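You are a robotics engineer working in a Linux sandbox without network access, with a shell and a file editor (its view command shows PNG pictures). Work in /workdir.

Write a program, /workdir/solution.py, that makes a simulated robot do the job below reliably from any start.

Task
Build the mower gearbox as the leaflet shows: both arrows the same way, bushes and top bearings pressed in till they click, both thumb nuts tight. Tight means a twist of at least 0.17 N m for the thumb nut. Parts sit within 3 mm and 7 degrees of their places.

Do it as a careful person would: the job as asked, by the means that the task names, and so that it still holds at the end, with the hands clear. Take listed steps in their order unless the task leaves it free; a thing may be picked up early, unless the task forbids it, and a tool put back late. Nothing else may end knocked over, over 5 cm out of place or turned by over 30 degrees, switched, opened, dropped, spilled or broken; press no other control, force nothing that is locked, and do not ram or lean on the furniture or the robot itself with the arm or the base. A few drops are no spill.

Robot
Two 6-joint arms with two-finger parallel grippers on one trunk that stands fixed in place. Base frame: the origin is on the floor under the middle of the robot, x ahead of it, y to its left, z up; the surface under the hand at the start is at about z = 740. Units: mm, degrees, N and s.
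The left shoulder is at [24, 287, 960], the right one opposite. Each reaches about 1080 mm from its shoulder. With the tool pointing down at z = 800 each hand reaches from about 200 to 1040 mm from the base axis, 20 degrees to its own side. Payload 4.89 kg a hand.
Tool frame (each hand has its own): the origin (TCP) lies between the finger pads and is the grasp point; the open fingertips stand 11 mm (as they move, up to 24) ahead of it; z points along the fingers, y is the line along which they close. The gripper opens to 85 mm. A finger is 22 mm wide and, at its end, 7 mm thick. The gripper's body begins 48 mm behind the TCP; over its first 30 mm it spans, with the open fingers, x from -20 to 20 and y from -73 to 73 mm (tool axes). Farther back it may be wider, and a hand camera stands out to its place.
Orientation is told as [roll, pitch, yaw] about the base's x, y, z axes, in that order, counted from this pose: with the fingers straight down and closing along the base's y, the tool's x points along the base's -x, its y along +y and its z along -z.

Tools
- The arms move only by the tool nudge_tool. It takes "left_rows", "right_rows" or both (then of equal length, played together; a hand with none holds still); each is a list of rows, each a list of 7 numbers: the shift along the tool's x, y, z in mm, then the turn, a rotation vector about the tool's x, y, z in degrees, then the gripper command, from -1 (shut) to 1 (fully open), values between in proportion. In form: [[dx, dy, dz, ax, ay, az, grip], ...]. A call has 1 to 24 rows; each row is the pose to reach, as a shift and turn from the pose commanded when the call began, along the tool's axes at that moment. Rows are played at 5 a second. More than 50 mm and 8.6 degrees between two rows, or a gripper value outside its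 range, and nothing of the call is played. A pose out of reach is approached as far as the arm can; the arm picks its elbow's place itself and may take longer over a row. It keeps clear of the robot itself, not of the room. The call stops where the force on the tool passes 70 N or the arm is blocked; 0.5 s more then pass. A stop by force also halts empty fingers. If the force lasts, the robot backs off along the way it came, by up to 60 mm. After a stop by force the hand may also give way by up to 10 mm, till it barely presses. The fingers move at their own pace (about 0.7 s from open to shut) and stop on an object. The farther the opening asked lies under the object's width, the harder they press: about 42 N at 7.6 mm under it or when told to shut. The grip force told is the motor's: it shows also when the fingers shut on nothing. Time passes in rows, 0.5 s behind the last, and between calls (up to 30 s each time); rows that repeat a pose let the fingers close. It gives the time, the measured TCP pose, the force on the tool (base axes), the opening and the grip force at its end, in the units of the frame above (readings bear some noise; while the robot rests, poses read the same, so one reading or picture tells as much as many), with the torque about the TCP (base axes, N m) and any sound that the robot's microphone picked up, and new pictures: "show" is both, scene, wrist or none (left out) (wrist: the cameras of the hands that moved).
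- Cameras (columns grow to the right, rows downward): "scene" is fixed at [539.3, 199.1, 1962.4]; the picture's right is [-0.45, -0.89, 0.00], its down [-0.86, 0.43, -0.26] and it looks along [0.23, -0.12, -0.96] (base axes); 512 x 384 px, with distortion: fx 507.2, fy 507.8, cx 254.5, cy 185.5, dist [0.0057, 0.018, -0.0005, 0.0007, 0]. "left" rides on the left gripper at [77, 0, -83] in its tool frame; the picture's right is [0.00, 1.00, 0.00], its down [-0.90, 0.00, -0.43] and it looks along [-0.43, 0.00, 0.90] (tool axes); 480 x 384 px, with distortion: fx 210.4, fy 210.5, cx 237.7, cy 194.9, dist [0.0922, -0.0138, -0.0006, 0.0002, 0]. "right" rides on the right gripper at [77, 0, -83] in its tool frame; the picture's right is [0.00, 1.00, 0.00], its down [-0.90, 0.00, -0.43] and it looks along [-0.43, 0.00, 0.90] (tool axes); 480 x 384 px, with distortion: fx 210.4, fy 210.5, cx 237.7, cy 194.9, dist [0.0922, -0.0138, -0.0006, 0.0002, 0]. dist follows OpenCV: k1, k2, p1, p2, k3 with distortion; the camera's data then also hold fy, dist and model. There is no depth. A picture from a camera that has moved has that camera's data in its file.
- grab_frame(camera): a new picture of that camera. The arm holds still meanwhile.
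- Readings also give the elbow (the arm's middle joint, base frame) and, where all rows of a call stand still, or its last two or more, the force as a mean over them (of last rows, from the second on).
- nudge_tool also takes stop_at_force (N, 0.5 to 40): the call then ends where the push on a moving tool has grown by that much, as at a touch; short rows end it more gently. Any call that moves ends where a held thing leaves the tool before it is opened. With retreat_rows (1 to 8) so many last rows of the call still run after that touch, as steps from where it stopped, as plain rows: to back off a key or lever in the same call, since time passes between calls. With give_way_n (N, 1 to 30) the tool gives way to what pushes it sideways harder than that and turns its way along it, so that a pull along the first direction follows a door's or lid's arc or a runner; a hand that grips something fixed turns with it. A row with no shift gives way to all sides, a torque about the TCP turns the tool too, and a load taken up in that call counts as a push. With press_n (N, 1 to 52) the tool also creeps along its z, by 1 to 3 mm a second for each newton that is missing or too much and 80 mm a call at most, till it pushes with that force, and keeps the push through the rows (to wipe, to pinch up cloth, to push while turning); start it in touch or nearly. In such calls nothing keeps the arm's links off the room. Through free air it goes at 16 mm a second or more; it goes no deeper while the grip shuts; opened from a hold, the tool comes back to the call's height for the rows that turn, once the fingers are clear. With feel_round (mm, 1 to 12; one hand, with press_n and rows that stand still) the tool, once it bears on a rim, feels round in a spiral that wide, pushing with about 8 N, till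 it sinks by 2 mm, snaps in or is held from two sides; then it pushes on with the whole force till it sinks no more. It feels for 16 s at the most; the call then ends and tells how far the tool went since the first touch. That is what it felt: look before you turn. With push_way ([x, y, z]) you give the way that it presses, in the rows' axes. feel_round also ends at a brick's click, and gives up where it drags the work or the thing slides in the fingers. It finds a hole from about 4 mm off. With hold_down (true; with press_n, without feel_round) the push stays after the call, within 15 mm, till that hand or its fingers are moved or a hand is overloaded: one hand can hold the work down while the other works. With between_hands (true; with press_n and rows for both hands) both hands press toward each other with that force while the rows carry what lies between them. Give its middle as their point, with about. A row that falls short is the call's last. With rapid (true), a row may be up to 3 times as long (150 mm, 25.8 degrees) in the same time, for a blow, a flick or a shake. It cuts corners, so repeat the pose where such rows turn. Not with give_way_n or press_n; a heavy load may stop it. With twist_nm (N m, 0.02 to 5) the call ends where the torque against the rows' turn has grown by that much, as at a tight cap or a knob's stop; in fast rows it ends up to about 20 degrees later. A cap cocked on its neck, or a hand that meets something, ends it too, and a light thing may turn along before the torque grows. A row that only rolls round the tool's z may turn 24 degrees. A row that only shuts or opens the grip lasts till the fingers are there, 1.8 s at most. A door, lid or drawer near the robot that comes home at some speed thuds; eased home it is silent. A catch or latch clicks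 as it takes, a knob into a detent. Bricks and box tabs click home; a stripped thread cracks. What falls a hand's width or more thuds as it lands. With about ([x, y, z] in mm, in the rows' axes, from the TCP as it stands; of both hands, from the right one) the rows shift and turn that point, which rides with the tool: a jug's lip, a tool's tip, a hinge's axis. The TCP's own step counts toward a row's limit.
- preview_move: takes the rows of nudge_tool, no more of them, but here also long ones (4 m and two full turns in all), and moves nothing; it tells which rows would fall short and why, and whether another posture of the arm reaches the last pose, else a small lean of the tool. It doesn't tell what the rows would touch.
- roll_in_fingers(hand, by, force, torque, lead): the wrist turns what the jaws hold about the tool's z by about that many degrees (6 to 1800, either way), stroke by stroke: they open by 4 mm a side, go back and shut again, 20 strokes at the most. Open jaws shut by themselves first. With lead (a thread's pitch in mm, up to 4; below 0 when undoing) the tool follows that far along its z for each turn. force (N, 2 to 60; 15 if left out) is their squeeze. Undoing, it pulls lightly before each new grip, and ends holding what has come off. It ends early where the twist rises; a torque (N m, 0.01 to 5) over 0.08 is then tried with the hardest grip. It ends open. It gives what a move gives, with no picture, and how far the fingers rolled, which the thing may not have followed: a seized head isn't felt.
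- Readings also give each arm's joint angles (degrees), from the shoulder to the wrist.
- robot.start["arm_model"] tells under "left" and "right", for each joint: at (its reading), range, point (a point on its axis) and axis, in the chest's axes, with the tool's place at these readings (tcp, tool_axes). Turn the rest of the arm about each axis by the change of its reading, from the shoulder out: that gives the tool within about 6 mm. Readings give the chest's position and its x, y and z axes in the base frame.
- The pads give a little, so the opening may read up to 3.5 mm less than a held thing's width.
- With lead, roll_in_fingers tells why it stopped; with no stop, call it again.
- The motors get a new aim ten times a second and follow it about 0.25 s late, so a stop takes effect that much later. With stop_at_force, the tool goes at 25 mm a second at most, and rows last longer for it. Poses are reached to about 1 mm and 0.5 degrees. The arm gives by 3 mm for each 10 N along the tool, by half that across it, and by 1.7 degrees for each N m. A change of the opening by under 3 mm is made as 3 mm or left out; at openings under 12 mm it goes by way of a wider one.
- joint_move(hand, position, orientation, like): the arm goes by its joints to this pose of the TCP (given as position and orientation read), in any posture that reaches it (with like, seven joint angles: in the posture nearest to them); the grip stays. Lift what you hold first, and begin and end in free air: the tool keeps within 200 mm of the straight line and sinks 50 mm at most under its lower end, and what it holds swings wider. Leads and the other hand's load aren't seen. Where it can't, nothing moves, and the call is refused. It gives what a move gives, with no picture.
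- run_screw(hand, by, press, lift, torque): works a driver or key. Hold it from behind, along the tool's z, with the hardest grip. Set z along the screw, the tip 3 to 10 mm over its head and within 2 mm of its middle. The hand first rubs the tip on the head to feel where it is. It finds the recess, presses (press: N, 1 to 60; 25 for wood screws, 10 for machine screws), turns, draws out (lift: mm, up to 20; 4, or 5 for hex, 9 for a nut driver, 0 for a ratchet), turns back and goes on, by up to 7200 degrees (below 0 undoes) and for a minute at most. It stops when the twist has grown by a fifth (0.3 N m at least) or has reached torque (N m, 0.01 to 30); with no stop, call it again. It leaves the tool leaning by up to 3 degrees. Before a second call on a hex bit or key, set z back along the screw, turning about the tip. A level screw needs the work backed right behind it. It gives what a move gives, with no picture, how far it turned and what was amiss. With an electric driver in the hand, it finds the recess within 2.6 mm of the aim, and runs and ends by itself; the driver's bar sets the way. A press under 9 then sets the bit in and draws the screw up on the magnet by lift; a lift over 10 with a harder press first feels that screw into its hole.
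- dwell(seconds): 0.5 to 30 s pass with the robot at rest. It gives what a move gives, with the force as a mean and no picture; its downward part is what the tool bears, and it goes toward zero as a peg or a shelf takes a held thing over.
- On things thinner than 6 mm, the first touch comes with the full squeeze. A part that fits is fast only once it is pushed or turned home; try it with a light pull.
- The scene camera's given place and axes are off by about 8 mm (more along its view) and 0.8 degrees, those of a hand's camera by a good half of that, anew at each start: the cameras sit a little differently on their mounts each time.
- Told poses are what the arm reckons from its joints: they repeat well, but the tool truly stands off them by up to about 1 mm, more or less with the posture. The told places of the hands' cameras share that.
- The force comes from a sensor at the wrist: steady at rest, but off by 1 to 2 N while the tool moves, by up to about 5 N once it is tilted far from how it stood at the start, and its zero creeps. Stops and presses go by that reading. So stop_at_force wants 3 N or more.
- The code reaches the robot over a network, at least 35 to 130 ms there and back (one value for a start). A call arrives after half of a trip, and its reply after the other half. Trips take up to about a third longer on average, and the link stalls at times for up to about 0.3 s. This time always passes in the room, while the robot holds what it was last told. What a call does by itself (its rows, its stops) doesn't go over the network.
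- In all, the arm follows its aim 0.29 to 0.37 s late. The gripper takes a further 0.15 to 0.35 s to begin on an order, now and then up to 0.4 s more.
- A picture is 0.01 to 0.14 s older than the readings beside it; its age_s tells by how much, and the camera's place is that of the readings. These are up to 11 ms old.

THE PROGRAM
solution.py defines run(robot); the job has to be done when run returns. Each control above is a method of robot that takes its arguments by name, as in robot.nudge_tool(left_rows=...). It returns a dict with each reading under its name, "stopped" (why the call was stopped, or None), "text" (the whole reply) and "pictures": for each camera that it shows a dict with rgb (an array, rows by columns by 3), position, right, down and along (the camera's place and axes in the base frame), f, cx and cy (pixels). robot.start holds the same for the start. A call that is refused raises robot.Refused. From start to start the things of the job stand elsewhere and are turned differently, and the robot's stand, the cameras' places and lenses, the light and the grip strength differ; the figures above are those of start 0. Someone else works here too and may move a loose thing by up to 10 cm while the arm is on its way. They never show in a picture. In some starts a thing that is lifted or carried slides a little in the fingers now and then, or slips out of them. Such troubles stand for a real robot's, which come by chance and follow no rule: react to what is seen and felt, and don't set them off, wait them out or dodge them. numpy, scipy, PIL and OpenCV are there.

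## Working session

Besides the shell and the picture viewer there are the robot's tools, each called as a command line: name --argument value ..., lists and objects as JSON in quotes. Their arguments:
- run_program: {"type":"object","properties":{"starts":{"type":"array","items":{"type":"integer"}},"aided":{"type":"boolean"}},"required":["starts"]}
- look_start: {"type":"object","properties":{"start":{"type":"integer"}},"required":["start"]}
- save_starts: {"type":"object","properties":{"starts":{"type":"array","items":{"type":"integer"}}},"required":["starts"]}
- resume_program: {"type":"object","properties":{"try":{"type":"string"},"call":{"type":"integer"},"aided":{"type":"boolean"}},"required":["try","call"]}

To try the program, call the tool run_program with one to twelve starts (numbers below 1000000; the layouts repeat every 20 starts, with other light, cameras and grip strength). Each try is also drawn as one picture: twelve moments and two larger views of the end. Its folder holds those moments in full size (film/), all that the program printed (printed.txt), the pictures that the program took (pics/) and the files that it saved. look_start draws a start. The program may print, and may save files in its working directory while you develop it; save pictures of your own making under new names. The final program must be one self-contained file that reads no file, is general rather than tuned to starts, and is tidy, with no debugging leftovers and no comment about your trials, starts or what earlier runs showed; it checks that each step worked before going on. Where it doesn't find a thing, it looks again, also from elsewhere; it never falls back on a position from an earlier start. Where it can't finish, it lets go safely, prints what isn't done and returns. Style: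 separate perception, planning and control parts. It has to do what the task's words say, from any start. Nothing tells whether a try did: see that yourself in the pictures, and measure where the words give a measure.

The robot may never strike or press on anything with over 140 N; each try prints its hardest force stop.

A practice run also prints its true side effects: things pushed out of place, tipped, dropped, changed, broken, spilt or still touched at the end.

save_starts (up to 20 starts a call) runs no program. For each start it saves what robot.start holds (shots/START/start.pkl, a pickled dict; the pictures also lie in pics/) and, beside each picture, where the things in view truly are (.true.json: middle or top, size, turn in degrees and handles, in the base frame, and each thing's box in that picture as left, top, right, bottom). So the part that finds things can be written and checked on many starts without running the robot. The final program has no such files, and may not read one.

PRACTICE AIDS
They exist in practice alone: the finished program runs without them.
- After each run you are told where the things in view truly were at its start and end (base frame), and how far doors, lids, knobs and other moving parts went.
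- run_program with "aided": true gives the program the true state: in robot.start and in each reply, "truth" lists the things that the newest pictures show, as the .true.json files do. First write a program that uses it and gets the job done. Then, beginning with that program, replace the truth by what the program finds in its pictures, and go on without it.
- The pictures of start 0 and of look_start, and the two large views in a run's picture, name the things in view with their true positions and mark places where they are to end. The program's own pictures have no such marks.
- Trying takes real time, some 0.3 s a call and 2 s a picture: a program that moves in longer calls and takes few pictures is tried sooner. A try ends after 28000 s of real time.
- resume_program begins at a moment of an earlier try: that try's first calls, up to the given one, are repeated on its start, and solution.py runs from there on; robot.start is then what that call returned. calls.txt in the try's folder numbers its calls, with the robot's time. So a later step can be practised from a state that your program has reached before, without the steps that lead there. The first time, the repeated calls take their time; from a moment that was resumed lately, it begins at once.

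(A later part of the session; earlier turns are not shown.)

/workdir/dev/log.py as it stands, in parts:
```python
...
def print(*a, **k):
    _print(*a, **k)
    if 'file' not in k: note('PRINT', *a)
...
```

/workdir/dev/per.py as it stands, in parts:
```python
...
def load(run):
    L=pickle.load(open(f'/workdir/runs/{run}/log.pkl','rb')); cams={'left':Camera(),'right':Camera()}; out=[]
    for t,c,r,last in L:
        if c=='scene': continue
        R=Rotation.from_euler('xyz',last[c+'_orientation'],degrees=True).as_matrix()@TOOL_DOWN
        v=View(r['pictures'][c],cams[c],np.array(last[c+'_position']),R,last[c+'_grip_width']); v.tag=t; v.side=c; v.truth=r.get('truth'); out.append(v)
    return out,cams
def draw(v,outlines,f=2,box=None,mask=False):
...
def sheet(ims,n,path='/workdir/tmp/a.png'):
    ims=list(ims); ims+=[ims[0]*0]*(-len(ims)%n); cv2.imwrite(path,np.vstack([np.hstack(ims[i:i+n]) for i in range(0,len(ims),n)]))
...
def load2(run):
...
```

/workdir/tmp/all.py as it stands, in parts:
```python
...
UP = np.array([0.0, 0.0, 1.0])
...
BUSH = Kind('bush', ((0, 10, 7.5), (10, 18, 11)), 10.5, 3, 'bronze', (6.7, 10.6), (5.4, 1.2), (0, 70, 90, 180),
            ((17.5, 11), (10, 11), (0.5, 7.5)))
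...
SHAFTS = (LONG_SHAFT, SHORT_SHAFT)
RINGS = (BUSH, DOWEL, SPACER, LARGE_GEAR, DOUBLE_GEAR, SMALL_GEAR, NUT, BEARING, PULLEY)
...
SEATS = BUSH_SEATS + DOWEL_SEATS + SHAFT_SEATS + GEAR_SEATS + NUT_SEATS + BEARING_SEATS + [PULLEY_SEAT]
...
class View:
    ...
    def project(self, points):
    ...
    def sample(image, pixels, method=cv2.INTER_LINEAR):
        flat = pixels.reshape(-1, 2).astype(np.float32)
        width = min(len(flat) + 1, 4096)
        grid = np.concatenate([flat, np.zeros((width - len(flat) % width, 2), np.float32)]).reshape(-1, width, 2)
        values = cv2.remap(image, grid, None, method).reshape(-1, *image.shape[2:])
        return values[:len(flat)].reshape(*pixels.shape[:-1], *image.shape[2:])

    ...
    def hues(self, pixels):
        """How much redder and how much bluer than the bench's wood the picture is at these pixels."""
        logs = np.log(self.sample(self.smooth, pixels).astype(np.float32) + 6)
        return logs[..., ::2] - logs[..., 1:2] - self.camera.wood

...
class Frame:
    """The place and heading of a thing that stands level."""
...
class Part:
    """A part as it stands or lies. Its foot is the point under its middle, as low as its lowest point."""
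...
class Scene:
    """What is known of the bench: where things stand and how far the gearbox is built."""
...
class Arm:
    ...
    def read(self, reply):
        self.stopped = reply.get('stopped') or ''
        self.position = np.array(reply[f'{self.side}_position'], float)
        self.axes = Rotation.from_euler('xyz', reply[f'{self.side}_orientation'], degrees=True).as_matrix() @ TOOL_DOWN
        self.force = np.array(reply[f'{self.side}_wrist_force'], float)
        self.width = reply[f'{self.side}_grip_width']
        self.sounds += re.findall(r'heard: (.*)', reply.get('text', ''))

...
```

```bash
cd /workdir; grep -h SLID runs/02[13]_start*/notes.txt | head; cat > dev/d0.py <<'E'
exec(open('/workdir/dev/per.py').read())
KINDS={k.name:k for k in RINGS+SHAFTS}
def scene_of(st):
    fr=lambda f: f and Frame(*f); s=st['scene']
    sc=Scene(base=fr(s['base']),cover=fr(s['cover']),rack=fr(s['rack']),leaflet=s['leaflet'],covered=s['covered'])
    sc.loose=[Part(KINDS[n],f,y,t) for n,f,y,t in st['loose']]; sc.filled=SEATS[:st['filled']]
    return sc
def drops(runs):
    for run in runs:
        vs,cams=load2(run)
        for st in pickle.load(open(f'/workdir/runs/{run}/states.pkl','rb')):
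            if 'search' not in st: continue
            n=st.get('n')
            if n is None:
                later=[v for v in vs if v.call>st['call'] and v.tag]
                if not later: continue
                n=later[0].tag[0]
            wide=[v for v in vs if v.tag and v.tag[0]==n and v.tag[2]=='wide']; close=[v for v in vs if v.tag and v.tag[0]==n and v.tag[2]=='close']
            yield run,n,st,wide,close
RUNS=['022_start%d'%s for s in (1,3,8,9,11,15)]
if __name__=='__main__' and sys.argv[0].endswith('d0.py'):
    ims=[]
    for run,n,st,wide,close in drops(RUNS):
        t=st.get('truth')
        print(run,n,st['search'][0],len(wide),len(close),t and t['tilt'])
        if t and t['tilt'] and close and 'shaft' not in t['name']:
            for v in (close+close+close)[:3]: ims.append(draw(v,[],3,(t['centre'],25)))
    sheet(ims[:108],12)
E
python3 dev/d0.py | awk '{printf "%s | ", $0} NR%4==0{print ""}'
```

```text
[316 599]    truth in hand double gear [ 2.22 -0.17 -0.2 ] tilt 0 SLID
[323 588]    truth in hand short shaft [-2.68  0.33  0.1 ] tilt 0 SLID
022_start1 0 large gear 3 0 0 | 022_start1 2 thumb nut 3 0 None | 022_start1 3 top bearing 3 3 180 | 022_start1 4 dowel 3 3 90 | 
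022_start1 5 top bearing 3 0 None | 022_start1 6 small gear 3 0 0 | 022_start1 7 spacer 3 3 180 | 022_start1 8 top bearing 3 0 None | 
022_start1 9 pulley 3 0 0 | 022_start1 10 dowel 3 3 90 | 022_start1 11 thumb nut 3 0 None | 022_start1 12 short shaft 3 0 0 | 
022_start1 13 double gear 3 0 0 | 022_start1 14 bush 3 0 70 | 022_start1 15 long shaft 3 3 90 | 022_start1 16 bush 3 3 180 | 
022_start1 17 bush 3 3 180 | 022_start3 0 thumb nut 3 0 None | 022_start3 1 large gear 3 0 0 | 022_start3 2 short shaft 3 3 90 | 
022_start3 3 dowel 3 3 90 | 022_start3 4 dowel 3 3 90 | 022_start3 5 top bearing 3 0 None | 022_start3 6 bush 3 3 180 | 
022_start3 7 small gear 3 0 0 | 022_start3 9 pulley 3 0 0 | 022_start3 10 double gear 3 0 0 | 022_start3 11 bush 3 0 0 | 
022_start3 12 spacer 3 3 180 | 022_start3 13 bush 3 0 70 | 022_start3 14 short shaft 3 3 90 | 022_start3 15 top bearing 3 3 0 | 
022_start3 16 long shaft 3 3 90 | 022_start3 17 thumb nut 3 0 None | 022_start8 0 long shaft 3 3 90 | 022_start8 1 dowel 3 3 90 | 
022_start8 2 bush 3 0 0 | 022_start8 3 top bearing 3 3 0 | 022_start8 4 pulley 3 0 0 | 022_start8 5 thumb nut 3 0 None | 
022_start8 6 large gear 3 0 0 | 022_start8 7 short shaft 3 3 90 | 022_start8 8 top bearing 3 3 0 | 022_start8 9 double gear 3 0 0 | 
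022_start8 10 thumb nut 3 0 None | 022_start8 11 bush 3 0 0 | 022_start8 12 dowel 3 3 90 | 022_start8 13 short shaft 3 3 90 | 
022_start8 14 spacer 3 3 0 | 022_start8 15 top bearing 3 0 63 | 022_start8 16 small gear 3 0 0 | 022_start8 17 bush 3 0 0 | 
022_start9 0 top bearing 3 3 180 | 022_start9 1 thumb nut 3 0 None | 022_start9 2 top bearing 3 3 0 | 022_start9 3 bush 3 0 70 | 
022_start9 4 dowel 3 3 90 | 022_start9 5 spacer 3 3 180 | 022_start9 6 top bearing 3 0 None | 022_start9 7 large gear 3 0 0 | 
022_start9 9 short shaft 3 3 90 | 022_start9 10 small gear 3 0 0 | 022_start9 11 long shaft 3 3 90 | 022_start9 12 bush 3 0 149 | 
022_start9 13 pulley 3 0 0 | 022_start9 14 thumb nut 3 0 None | 022_start9 15 dowel 3 3 90 | 022_start9 16 short shaft 3 3 90 | 
022_start9 17 double gear 3 0 0 | 022_start11 0 dowel 3 3 90 | 022_start11 1 bush 3 0 90 | 022_start11 3 spacer 3 0 90 | 
022_start11 4 short shaft 3 3 90 | 022_start11 6 bush 3 0 70 | 022_start11 7 top bearing 3 0 63 | 022_start11 8 top bearing 3 0 None | 
022_start11 9 bush 3 0 0 | 022_start11 10 dowel 3 3 90 | 022_start11 12 short shaft 3 3 90 | 022_start11 13 long shaft 3 3 90 | 
022_start11 14 top bearing 3 0 None | 022_start11 15 small gear 3 0 0 | 022_start11 16 pulley 3 0 0 | 022_start11 17 thumb nut 3 0 None | 
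022_start15 0 small gear 3 0 0 | 022_start15 1 short shaft 3 3 90 | 022_start15 2 double gear 3 0 0 | 022_start15 3 top bearing 3 0 None | 
022_start15 4 thumb nut 3 0 None | 022_start15 5 pulley 3 0 0 | 022_start15 6 top bearing 3 3 0 | 022_start15 7 dowel 3 3 90 | 
022_start15 8 short shaft 3 3 90 | 022_start15 9 large gear 3 0 0 | 022_start15 10 spacer 3 0 90 | 022_start15 11 bush 3 0 0 | 
022_start15 13 dowel 3 3 90 | 022_start15 14 bush 3 0 70 | 022_start15 15 long shaft 3 3 90 | 022_start15 16 top bearing 3 0 None | 
022_start15 17 bush 3 0 70 | 
```

```bash
cd /workdir; cat > dev/d1.py <<'E'
exec(open('/workdir/dev/d0.py').read())
ims=[]
for run,n,st,wide,close in drops(RUNS):
    t=st.get('truth')
    if t and t['tilt'] and not close and 'shaft' not in t['name']:
        for v in wide: 
            im=draw(v,[],4,(t['centre'],19)); cv2.putText(im,f"{run[9:]}/{n} {t['tilt']}",(2,12),0,.45,(255,255,255)); ims.append(im)
    elif t and t['tilt'] and len(close)==3 and 'shaft' not in t['name'] and len(ims)<90:
        for v in close: 
            im=cv2.resize(draw(v,[],4,(t['centre'],25)),(152,152),interpolation=cv2.INTER_AREA); cv2.putText(im,f"{run[9:]}/{n} {t['tilt']} c",(2,12),0,.45,(255,255,255)); ims.append(im)
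sheet(ims[:96],12)
E
python3 dev/d1.py
```

```text
(no output)
```

View /workdir/tmp/a.png

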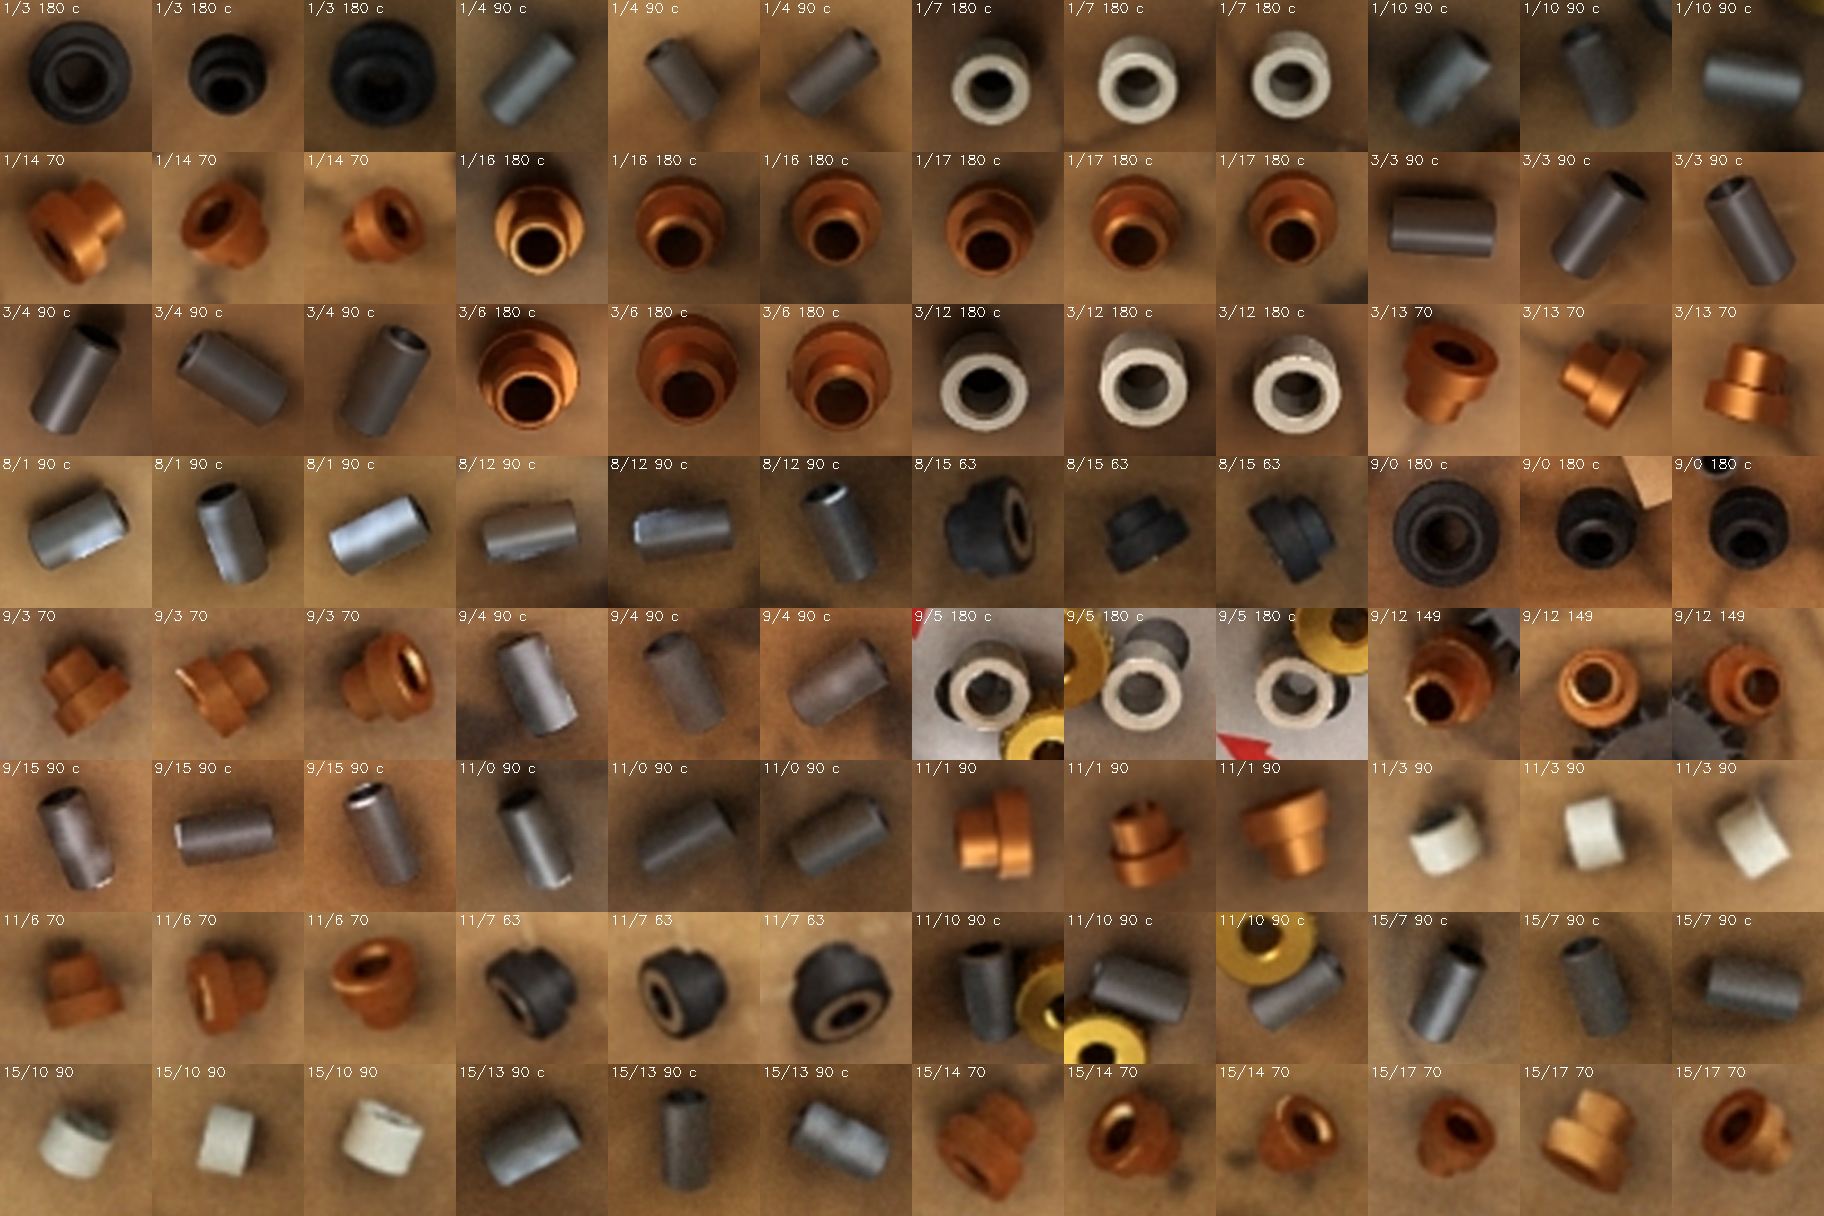

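```bash
cd /workdir; sed -n 58,80p runs/023_start1/notes.txt | cut -c1-250; tail -22 runs/023_start1/calls.txt | cut -c1-260; grep -n -B8 -A8 SLID runs/023_start6/notes.txt | cut -c1-200; cat > dev/d2.py <<'E'
exec(open('/workdir/dev/per.py').read())
vs,cams=load2('023_start1')
print([(v.call,v.side) for v in vs if 255<v.call<290 or v.call>400])
ims=[draw(v,[],1) for v in vs if v.call in (259,269) or 400<v.call]
sheet(ims[:9],3)
for v in vs:
    if v.call>330:
        print(v.call,[(t['centre'],t['tilt']) for t in v.truth if t['name']=='short shaft' and t['centre'][0]>900],end=';')
E
python3 dev/d2.py
```

```text
[224 403]   picked right dowel yaw -121 tilt 0 lean 0 w 12.0 [ 0.  -0.2  0.2] tips 13.4
[227 409]    truth in hand hollow dowel [-2.04 -0.67 -0.1 ] tilt 2 
[227 409]   body [776.17   5.02 740.38] 92.29 moved [-0.74  2.2   0.38] -0.21 0.65 222
[231 421]   lowered 6.9 end 5.2 yaw 92 F [ 2.6  3.3 -1.1] w 12.0
[233 424] STEP long shaft cpu 36
[237 433]   locate long shaft [1011.97  205.96  746.  ] moved [-0.7  -1.35  0.  ]
[240 440]   picked left long shaft yaw 145 tilt -19 lean 0 w 9.9 [-1.2  0.  -0.3] tips 76.5
[243 446]    truth in hand long shaft [0.59 0.08 0.41] tilt 0 
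[243 446]   body [777.13   2.99 740.49] 92.26 moved [ 0.96 -2.04  0.49] -0.03 0.69 277
[246 452]   lowered 24.3 end 5.2 yaw 272 F [ 1.9  0.5 -0.5] w 9.9
[247 470]    !! left nudge_tool [776.1, 43.5, 846.6] [-0.1, 3.3, 6.3] 9.6 []  []
[248 471]   lowered 3.6 end 5.2 yaw 272 F [-0.2  3.2  4.7] w 9.6
[250 474] STEP short shaft cpu 37
[253 479]   locate short shaft [1027.04  169.48  746.  ] moved [-0.53 -0.7   0.  ]
[256 485]   picked left short shaft yaw 143 tilt -28 lean 0 w 9.9 [-1.6 -0.4 -0.6] tips 55.6
[259 493]    truth in hand short shaft [0.46 0.33 0.3 ] tilt 0 
[259 493]   body [777.1    2.95 740.11] 92.32 moved [-0.03 -0.03  0.11] 0.06 0.71 306
[262 498]   lowered 23.7 end 5.2 yaw 242 F [3.5 1.6 0.8] w 9.9
[263 517]    !! left nudge_tool [778.2, -0.3, 827.5] [-8.0, 1.2, 10.5] 9.6 ['pop']  []
[264 518]   lowered 5.3 end 5.2 yaw 242 F [-8.2  1.7 10.7] w 9.9
[266 522] STEP short shaft cpu 38
[269 525]   locate short shaft None moved False
[269 525] PRINT short shaft: the short shaft is not where it was
393 816.3 s grab_frame
394 818.6 s nudge_tool
395 818.7 s grab_frame
396 821.0 s nudge_tool
397 821.1 s grab_frame
398 823.5 s nudge_tool
399 823.6 s grab_frame
400 825.9 s nudge_tool
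401 826.0 s grab_frame
402 828.3 s nudge_tool
403 828.4 s grab_frame
404 830.7 s nudge_tool
405 830.9 s grab_frame
406 833.2 s nudge_tool
407 833.3 s grab_frame
408 868.9 s nudge_tool
409 869.0 s grab_frame
410 873.6 s nudge_tool
411 873.7 s grab_frame
412 876.0 s nudge_tool
413 876.2 s grab_frame
414 881.8 s nudge_tool
68-[304 551]   locate long shaft [954.21 202.65 746.  ] moved [-1.03  0.28  0.  ]
69-[307 557]   picked left long shaft yaw 115 tilt -10 lean 0 w 10.1 [-0.1 -0.3 -0.2] tips 77.2
70-[310 564]    truth in hand long shaft [-1.02  0.17 -0.19] tilt 1 
71-[310 564]   body [748.22 -22.61 740.23] 101.35 moved [ 0.65 -1.7   0.23] -0.16 0.68 290
72-[312 570]   lowered 7.1 end 5.2 yaw 282 F [-0.1  0.   2.5] w 10.1
73-[314 573] STEP short shaft cpu 55
74-[317 576]   locate short shaft [917.19 130.94 746.  ] moved [-0.46 -0.81  0.  ]
75-[320 583]   picked left short shaft yaw -115 tilt -10 lean 0 w 10.1 [ 0.8  0.  -0.1] tips 56.7
76:[323 588]    truth in hand short shaft [-2.68  0.33  0.1 ] tilt 0 SLID
77-[323 588]   body [748.09 -22.59 739.9 ] 101.31 moved [-0.12  0.02 -0.1 ] -0.04 0.72 306
78-[326 595]   lowered 6.9 end 5.2 yaw 281 F [ 1.  -1.6  0.4] w 10.1
79-[328 598] STEP short shaft cpu 56
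80-[331 601]   locate short shaft [935.81 166.08 746.  ] moved [-0.64 -0.98  0.  ]
81-[334 608]   picked left short shaft yaw -128 tilt -10 lean 0 w 9.7 [0.4 0.1 0.7] tips 56.2
82-[337 613]    truth in hand short shaft [-2.16  0.39 -0.1 ] tilt 1 
83-[337 613]   body [747.93 -22.55 740.24] 101.33 moved [-0.16  0.04  0.24] 0.01 0.62 215
84-[340 620]   lowered 7.0 end 5.2 yaw 281 F [ 2.3 -0.2 -0.7] w 9.7
[(259, 'left'), (269, 'left'), (272, 'left'), (274, 'left'), (276, 'left'), (278, 'left'), (280, 'left'), (282, 'left'), (286, 'right'), (288, 'right'), (401, 'left'), (403, 'left'), (405, 'left'), (407, 'left'), (409, 'left'), (411, 'left'), (413, 'left')]
331 [([1042.0, 134.0, 783.0], 0)];333 [([1042.0, 134.0, 783.0], 0)];335 [([1042.0, 134.0, 783.0], 0)];337 [([1042.0, 134.0, 783.0], 0)];339 [([1042.0, 134.0, 783.0], 0)];341 [([1042.0, 134.0, 783.0], 0)];343 [([1042.0, 134.0, 783.0], 0)];345 [([1042.0, 134.0, 783.0], 0)];347 [([1042.0, 134.0, 783.0], 0)];349 [([1042.0, 134.0, 783.0], 0)];351 [([1042.0, 134.0, 783.0], 0)];353 [([1042.0, 134.0, 783.0], 0)];355 [([1042.0, 134.0, 783.0], 0)];357 [([1042.0, 134.0, 783.0], 0)];360 [([1042.0, 134.0, 783.0], 0)];362 [([1042.0, 134.0, 783.0], 0)];364 [([1042.0, 134.0, 783.0], 0)];366 [([1042.0, 134.0, 783.0], 0)];368 [([1042.0, 134.0, 783.0], 0)];370 [([1042.0, 134.0, 783.0], 0)];372 [([1042.0, 134.0, 783.0], 0)];374 [([1042.0, 134.0, 783.0], 0)];376 [([1042.0, 134.0, 783.0], 0)];378 [([1042.0, 134.0, 783.0], 0)];380 [([1042.0, 134.0, 783.0], 0)];382 [([1042.0, 134.0, 783.0], 0)];385 [([1042.0, 134.0, 783.0], 0)];387 [([1042.0, 134.0, 783.0], 0)];389 [([1042.0, 134.0, 783.0], 0)];391 [([1042.0, 134.0, 783.0], 0)];393 [([1042.0, 134.0, 783.0], 0)];395 [([1042.0, 134.0, 783.0], 0)];397 [([1042.0, 134.0, 783.0], 0)];399 [([1042.0, 134.0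, 783.0], 0)];401 [([1042.0, 134.0, 783.0], 0)];403 [([1042.0, 134.0, 783.0], 0)];405 [([1042.0, 134.0, 783.0], 0)];407 [([1042.0, 134.0, 783.0], 0)];409 [([1042.0, 134.0, 783.0], 0)];411 [([968.0, 197.0, 783.0], 6)];413 [([968.0, 197.0, 783.0], 6)];
```

View /workdir/tmp/a.png

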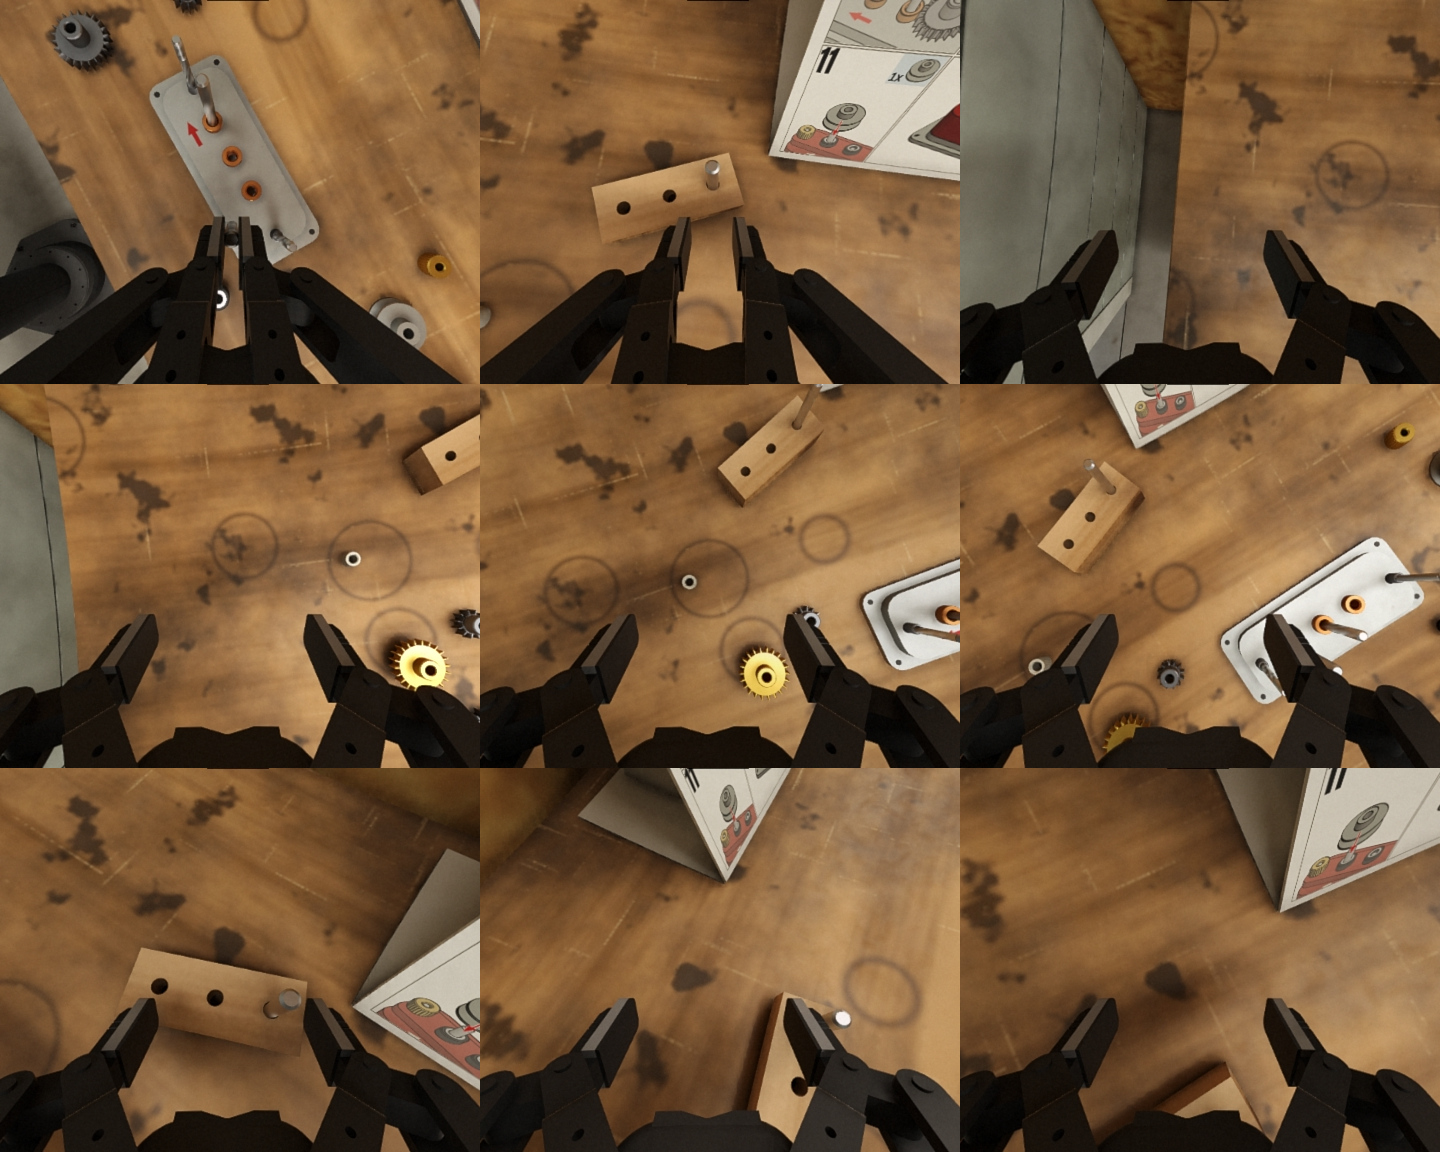

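```bash
cd /workdir; grep -h "lowered\|sank\|pop" runs/023_start[0156]/notes.txt runs/021_start2/notes.txt | cut -c1-150 | awk '{printf "%s | ", $0} NR%2==0{print ""}'
```

```text
[101 176]   lowered -0.2 end -3.5 yaw 174 F [-0.3 -0.2  1.2] w 23.5 | [113 198]   lowered 0.2 end -3.5 yaw 169 F [0.  0.2 0.7] w 23.3 | 
[126 226]   lowered 0.2 end -3.5 yaw 126 F [-0.2  0.4  0.6] w 20.9 | [152 282]   lowered 9.3 end 7.7 yaw 362 F [-0.6 -0.3  3.2] w 21.6 | 
[175 325]   lowered 9.2 end 7.7 yaw 182 F [-0.6  0.   3.2] w 21.1 | [200 374]   lowered 17.8 end 7.7 yaw 182 F [-0.3 -0.2  0. ] w 22.1 | 
[201 380]    !! left nudge_tool [784.1, -11.0, 783.9] [-0.6, 0.8, 1.9] 22.1 [] stopped in row 2 (left hand): it sank and bears again, or is held from  | [202 381]   lowered 9.1 end 7.7 yaw 182 F [-2.2  1.9  3. ] w 22.1 | 
[225 423]   lowered 57.2 end 5.2 yaw 182 F [-1.8  1.4  0.3] w 12.0 | [227 425]   lowered 52.7 end 5.2 yaw 182 F [ 0.2 -0.4 -0.3] w 12.0 | 
[228 434]    !! left nudge_tool [655.7, -17.2, 784.2] [0.6, -0.3, 0.5] 12.0 [] stopped in row 2 (left hand): it sank and bears again, or is held from  | [229 435]   lowered 6.9 end 5.2 yaw 182 F [ 0.8 -0.6  3.1] w 12.0 | 
[242 460]   lowered 86.3 end 5.2 yaw 182 F [ 0.   0.  -0.2] w 11.5 | [245 471]   lowered 7.0 end 5.2 yaw 182 F [-1.8  0.4  0.4] w 11.5 | 
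[259 499]   lowered 7.3 end 5.2 yaw 363 F [2.5 1.1 0. ] w 9.6 | [273 528]   lowered 7.1 end 5.2 yaw 212 F [1.9 1.8 0.2] w 9.6 | 
[286 554]   lowered 7.0 end 5.2 yaw 392 F [-0.3  0.3  3.1] w 9.6 | [298 576]   lowered -0.1 end -3.5 yaw 27 F [ 0.8 -0.5  0.2] w 17.3 | 
[326 632]   lowered 26.2 end 24.2 yaw 182 F [2.5 1.7 0.2] w 17.5 | [340 663]   lowered 26.5 end 24.2 yaw 362 F [ 0.6 -0.2 -1.7] w 21.1 | 
[373 742]   lowered -0.9 end -3.5 yaw 35 F [ 0.2  0.6 -2.7] w 59.3 | [101 173]   lowered -0.2 end -3.5 yaw 114 F [-0.1 -0.2 -0.1] w 24.3 | 
[126 224]   lowered 17.2 end 7.7 yaw 272 F [-1.1  2.7  0.4] w 21.6 | [128 226]   lowered 17.0 end 7.7 yaw 272 F [-1.   2.7  0.3] w 21.6 | 
[130 229]   lowered 9.6 end 7.7 yaw 272 F [ 0.  -0.3  0.8] w 21.6 | [153 268]   lowered 17.8 end 7.7 yaw 92 F [-0.1  0.   0.7] w 20.8 | 
[154 272]    !! left nudge_tool [776.3, 4.7, 783.2] [-0.4, -0.3, 0.8] 20.8 [] stopped in row 2 (left hand): it sank and bears again, or is held from t | [156 274]   lowered 9.3 end 7.7 yaw 92 F [ 0.  -0.2  0. ] w 20.8 | 
[178 311]   lowered 8.9 end 7.7 yaw 92 F [-1.  -0.4  1.5] w 21.6 | [201 348]   lowered 86.6 end 5.2 yaw 92 F [-0.4  0.2  0.6] w 12.0 | 
[204 363]   lowered 7.2 end 5.2 yaw 92 F [ 0.   0.1 -0.3] w 12.0 | [217 391]   lowered 0.0 end -3.5 yaw -146 F [-0.2  1.9  1.1] w 12.0 | 
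[231 421]   lowered 6.9 end 5.2 yaw 92 F [ 2.6  3.3 -1.1] w 12.0 | [246 452]   lowered 24.3 end 5.2 yaw 272 F [ 1.9  0.5 -0.5] w 9.9 | 
[248 471]   lowered 3.6 end 5.2 yaw 272 F [-0.2  3.2  4.7] w 9.6 | [262 498]   lowered 23.7 end 5.2 yaw 242 F [3.5 1.6 0.8] w 9.9 | 
[263 517]    !! left nudge_tool [778.2, -0.3, 827.5] [-8.0, 1.2, 10.5] 9.6 ['pop']  [] | [264 518]   lowered 5.3 end 5.2 yaw 242 F [-8.2  1.7 10.7] w 9.9 | 
[114 203]   lowered 9.4 end 7.7 yaw 179 F [-0.2 -0.2  0.3] w 20.8 | [138 248]   lowered 17.9 end 7.7 yaw 0 F [-0.2 -1.1  1. ] w 20.8 | 
[139 254]    !! left nudge_tool [755.9, 3.1, 784.1] [0.3, 0.1, 0.7] 20.8 [] stopped in row 2 (left hand): it sank and bears again, or is held from two | [140 255]   lowered 8.9 end 7.7 yaw 0 F [ 0.8 -0.2  2. ] w 20.8 | 
[163 298]   lowered 9.4 end 7.7 yaw -1 F [ 0.1 -0.1  2.6] w 22.1 | [301 549]   lowered 0.3 end -3.5 yaw -147 F [2.2 3.7 1.3] w 11.5 | 
[101 174]   lowered 0.2 end -3.5 yaw 161 F [0.4 0.6 0.2] w 21.3 | [126 225]   lowered 17.4 end 7.7 yaw 281 F [-0.5  2.1  0. ] w 21.3 | 
[128 227]   lowered 17.5 end 7.7 yaw 281 F [-0.8  2.8  0.2] w 21.3 | [130 230]   lowered 17.3 end 7.7 yaw 281 F [ 0.6  0.2 -0.5] w 21.3 | 
[131 236]    !! left nudge_tool [738.7, 22.1, 784.1] [0.8, -0.1, 0.4] 21.3 [] stopped in row 2 (left hand): it sank and bears again, or is held from t | [133 238]   lowered 9.5 end 7.7 yaw 281 F [-0.2 -0.5  0.3] w 21.3 | 
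[222 388]   lowered 9.3 end 7.7 yaw 101 F [-0.3  0.   1.7] w 21.7 | [245 433]   lowered 9.1 end 7.7 yaw 101 F [0.4 0.8 2.9] w 22.0 | 
[270 482]   lowered 6.9 end 5.2 yaw 102 F [ 1.2  0.5 -0.1] w 11.6 | [283 510]   lowered 0.1 end -3.5 yaw -146 F [-0.1  0.5 -0.3] w 11.6 | 
[298 540]   lowered 7.1 end 5.2 yaw 101 F [ 2.7  1.2 -0.3] w 12.0 | [312 570]   lowered 7.1 end 5.2 yaw 282 F [-0.1  0.   2.5] w 10.1 | 
[326 595]   lowered 6.9 end 5.2 yaw 281 F [ 1.  -1.6  0.4] w 10.1 | [340 620]   lowered 7.0 end 5.2 yaw 281 F [ 2.3 -0.2 -0.7] w 9.7 | 
[354 649]   lowered 26.3 end 24.2 yaw 101 F [-1.7  3.6  4.1] w 17.7 | [368 678]   lowered 26.1 end 24.2 yaw 281 F [-0.6  2.4 -2.3] w 21.7 | 
[382 706]   lowered 35.0 end 24.2 yaw 101 F [ 0.   0.7 -2. ] w 22.4 | [386 710]   lowered 35.6 end 24.2 yaw 109 F [-0.9  2.   0.3] w 22.4 | 
[388 713]   lowered 35.2 end 24.2 yaw 109 F [-0.3  0.6 -1. ] w 22.4 | [392 718]   lowered 26.2 end 24.2 yaw 93 F [-0.1  1.9 -2.6] w 22.4 | 
[406 745]   lowered 47.9 end 36.2 yaw 101 F [-1.   0.2  0.2] w 22.0 | [410 751]   lowered 38.4 end 36.2 yaw 109 F [-0.2  0.3 -0.8] w 22.0 | 
[426 791]   lowered 17.7 end 16.2 yaw 282 F [ 0.4  0.  -2.4] w 42.0 | [440 816]   lowered 81.4 end 79.6 yaw 102 F [ 3.1 -1.7  0.4] w 23.6 | 
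[465 1005]   lowered 83.7 end 79.6 yaw 102 F [ 8.2 -0.5 -2.3] w 23.9 | [467 1008]   lowered 82.0 end 79.6 yaw 102 F [ 0.9 -2.6 -1.6] w 23.9 | 
[492 1202]   lowered 68.3 end 65.7 yaw 102 F [0.2 0.2 0.2] w 24.9 | [515 1246]   lowered 68.6 end 65.7 yaw 101 F [ 2.9 -1.3  0.3] w 23.9 | 
[540 1290]   lowered 68.2 end 65.7 yaw 102 F [3.3 0.7 0.1] w 24.9 | [565 1332]   lowered 83.1 end 80.2 yaw 102 F [0.1 0.2 0.4] w 21.7 | 
[101 152]   lowered 0.2 end -1.5 yaw 167 F [0.2 0.2 0.2] w 24.3 | [113 176]   lowered -0.1 end -1.5 yaw 164 F [0.5 0.2 0.4] w 11.6 | 
[140 238]   lowered 11.4 end 7.999999999999999 yaw 418 F [ 2.6 -2.6 -1. ] w 22.0 | [164 286]   lowered 17.6 end 7.999999999999999 yaw 418 F [ 0.1 -0.4  0.1] w 21.3 | 
[165 293]    !! left nudge_tool [786.2, -62.7, 784.0] [-2.0, -0.4, 1.0] 21.3 [] stopped in row 2 (left hand): it sank and bears again, or is held from | [167 295]   lowered 9.3 end 7.999999999999999 yaw 418 F [-0.1 -0.3  0.2] w 21.3 | 
[189 341]   lowered 9.3 end 7.999999999999999 yaw 238 F [-0.6 -0.4  2.2] w 20.7 | [212 388]   lowered 62.4 end 5.8 yaw 418 F [ 2.6 -0.2 -1.3] w 12.0 | 
[213 400]    !! left nudge_tool [739.5, -134.9, 784.4] [0.1, -1.1, 0.7] 12.0 [] stopped in row 2 (left hand): it sank and bears again, or is held from | [214 402]   lowered 6.8 end 5.8 yaw 418 F [-0.3 -0.8  2.7] w 12.0 | 
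[228 433]   lowered 6.7 end 5.8 yaw 418 F [0.1 0.  2.4] w 12.0 | [240 460]   lowered 7.2 end 5.8 yaw 418 F [ 0.3 -0.4  3. ] w 10.1 | 
[253 487]   lowered 7.0 end 5.8 yaw 448 F [-0.3  0.6  2.7] w 10.1 | [266 514]   lowered 6.7 end 5.8 yaw 448 F [0.5 0.  2.4] w 10.1 | 
[279 541]   lowered 0.1 end -1.5 yaw 120 F [-0.7 -0.5  2.9] w 17.3 | [297 586]   lowered 26.2 end 24.8 yaw 238 F [ 0.  -2.   0.4] w 17.7 | 
[310 616]   lowered 26.2 end 24.8 yaw 418 F [ 0.  -0.1  1.6] w 22.4 | [322 640]   lowered 1.3 end -1.5 yaw 142 F [ 0.7 -1.4 -2.4] w 21.7 | 
[335 670]   lowered 26.3 end 24.8 yaw 238 F [0.4 0.1 2.4] w 21.3 | [349 700]   lowered 38.5 end 36.8 yaw 238 F [-0.3  0.   2.3] w 22.0 | 
[392 800]   lowered 18.8 end 16.0 yaw 238 F [-0.3 -0.6 -2.9] w 42.0 | [415 844]   lowered 86.6 end 80.2 yaw 238 F [-0.7  0.  -0.7] w 23.9 | 
[416 850]    !! right nudge_tool [739.4, -136.6, 850.0] [-0.4, 0.3, -0.2] 23.9 [] stopped in row 2 (right hand): it sank and bears again, or is held f | [417 852]   lowered 81.6 end 80.2 yaw 238 F [-0.5 -0.2  2.3] w 23.9 | 
[434 1042]   lowered 86.8 end 80.2 yaw 238 F [-0.7  0.1 -0.1] w 22.8 | [435 1047]    !! right nudge_tool [836.6, 19.5, 850.3] [0.0, 0.5, 1.0] 22.8 [] stopped in row 2 (right hand): it sank and bears again, or is held from | 
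[436 1048]   lowered 81.6 end 80.2 yaw 238 F [0.  0.4 2.5] w 22.8 | [453 1239]   lowered 73.2 end 66.0 yaw 238 F [-0.7  0.2  0.6] w 23.9 | 
[454 1247]    !! right nudge_tool [763.5, -98.2, 841.5] [-1.2, -0.4, 1.0] 23.9 [] stopped in row 2 (right hand): it sank and bears again, or is held f | [456 1250]   lowered 68.4 end 66.0 yaw 238 F [-1.1  0.2  0.2] w 23.9 | 
[479 1303]   lowered 66.1 end 66.0 yaw 238 F [-0.6 -0.2  0. ] w 23.6 | [502 1353]   lowered 68.3 end 66.0 yaw 238 F [-0.4 -0.4  0.3] w 23.9 | 
[527 1404]   lowered 83.1 end 80.8 yaw 238 F [-0.4 -0.2  0.4] w 20.7 | 
```

```bash
cd /workdir; cat > dev/d3.py <<'E'
exec(open('/workdir/dev/d0.py').read())
T={'steel':(-0.45,0.89),'bronze':(0.73,-0.68),'brass':(0,-1)}
ims=[];cnt={}
for run,n,st,wide,close in drops(RUNS):
    t=st.get('truth'); kind=KINDS[st['search'][0]]
    cnt[kind.name]=cnt.get(kind.name,0)+1
    if t and not t['tilt']: continue
    if t and cnt[kind.name]%3==0 and kind is not BUSH: continue
    c=t['centre'] if t else st['search'][1]+8*UP
    r=22 if t and kind not in SHAFTS else 60
    for v in wide[:2]:
        p=v.project(np.array(c,float)); g=np.stack(np.meshgrid(np.linspace(-r,r,110),np.linspace(-r,r,110)),-1)+p
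        im=v.sample(v.rgb,g)[:,:,::-1].copy(); cv2.putText(im,f"{run[9:]}/{n}",(2,12),0,.45,(255,255,255))
        h=v.hues(g)@T[kind.metal]
        ims+=[im,cv2.cvtColor(np.clip(100+h*300,0,255).astype(np.uint8),cv2.COLOR_GRAY2BGR)]
print(len(ims)); sheet(ims[:16*12],16)
E
python3 dev/d3.py
```

```text
216
```

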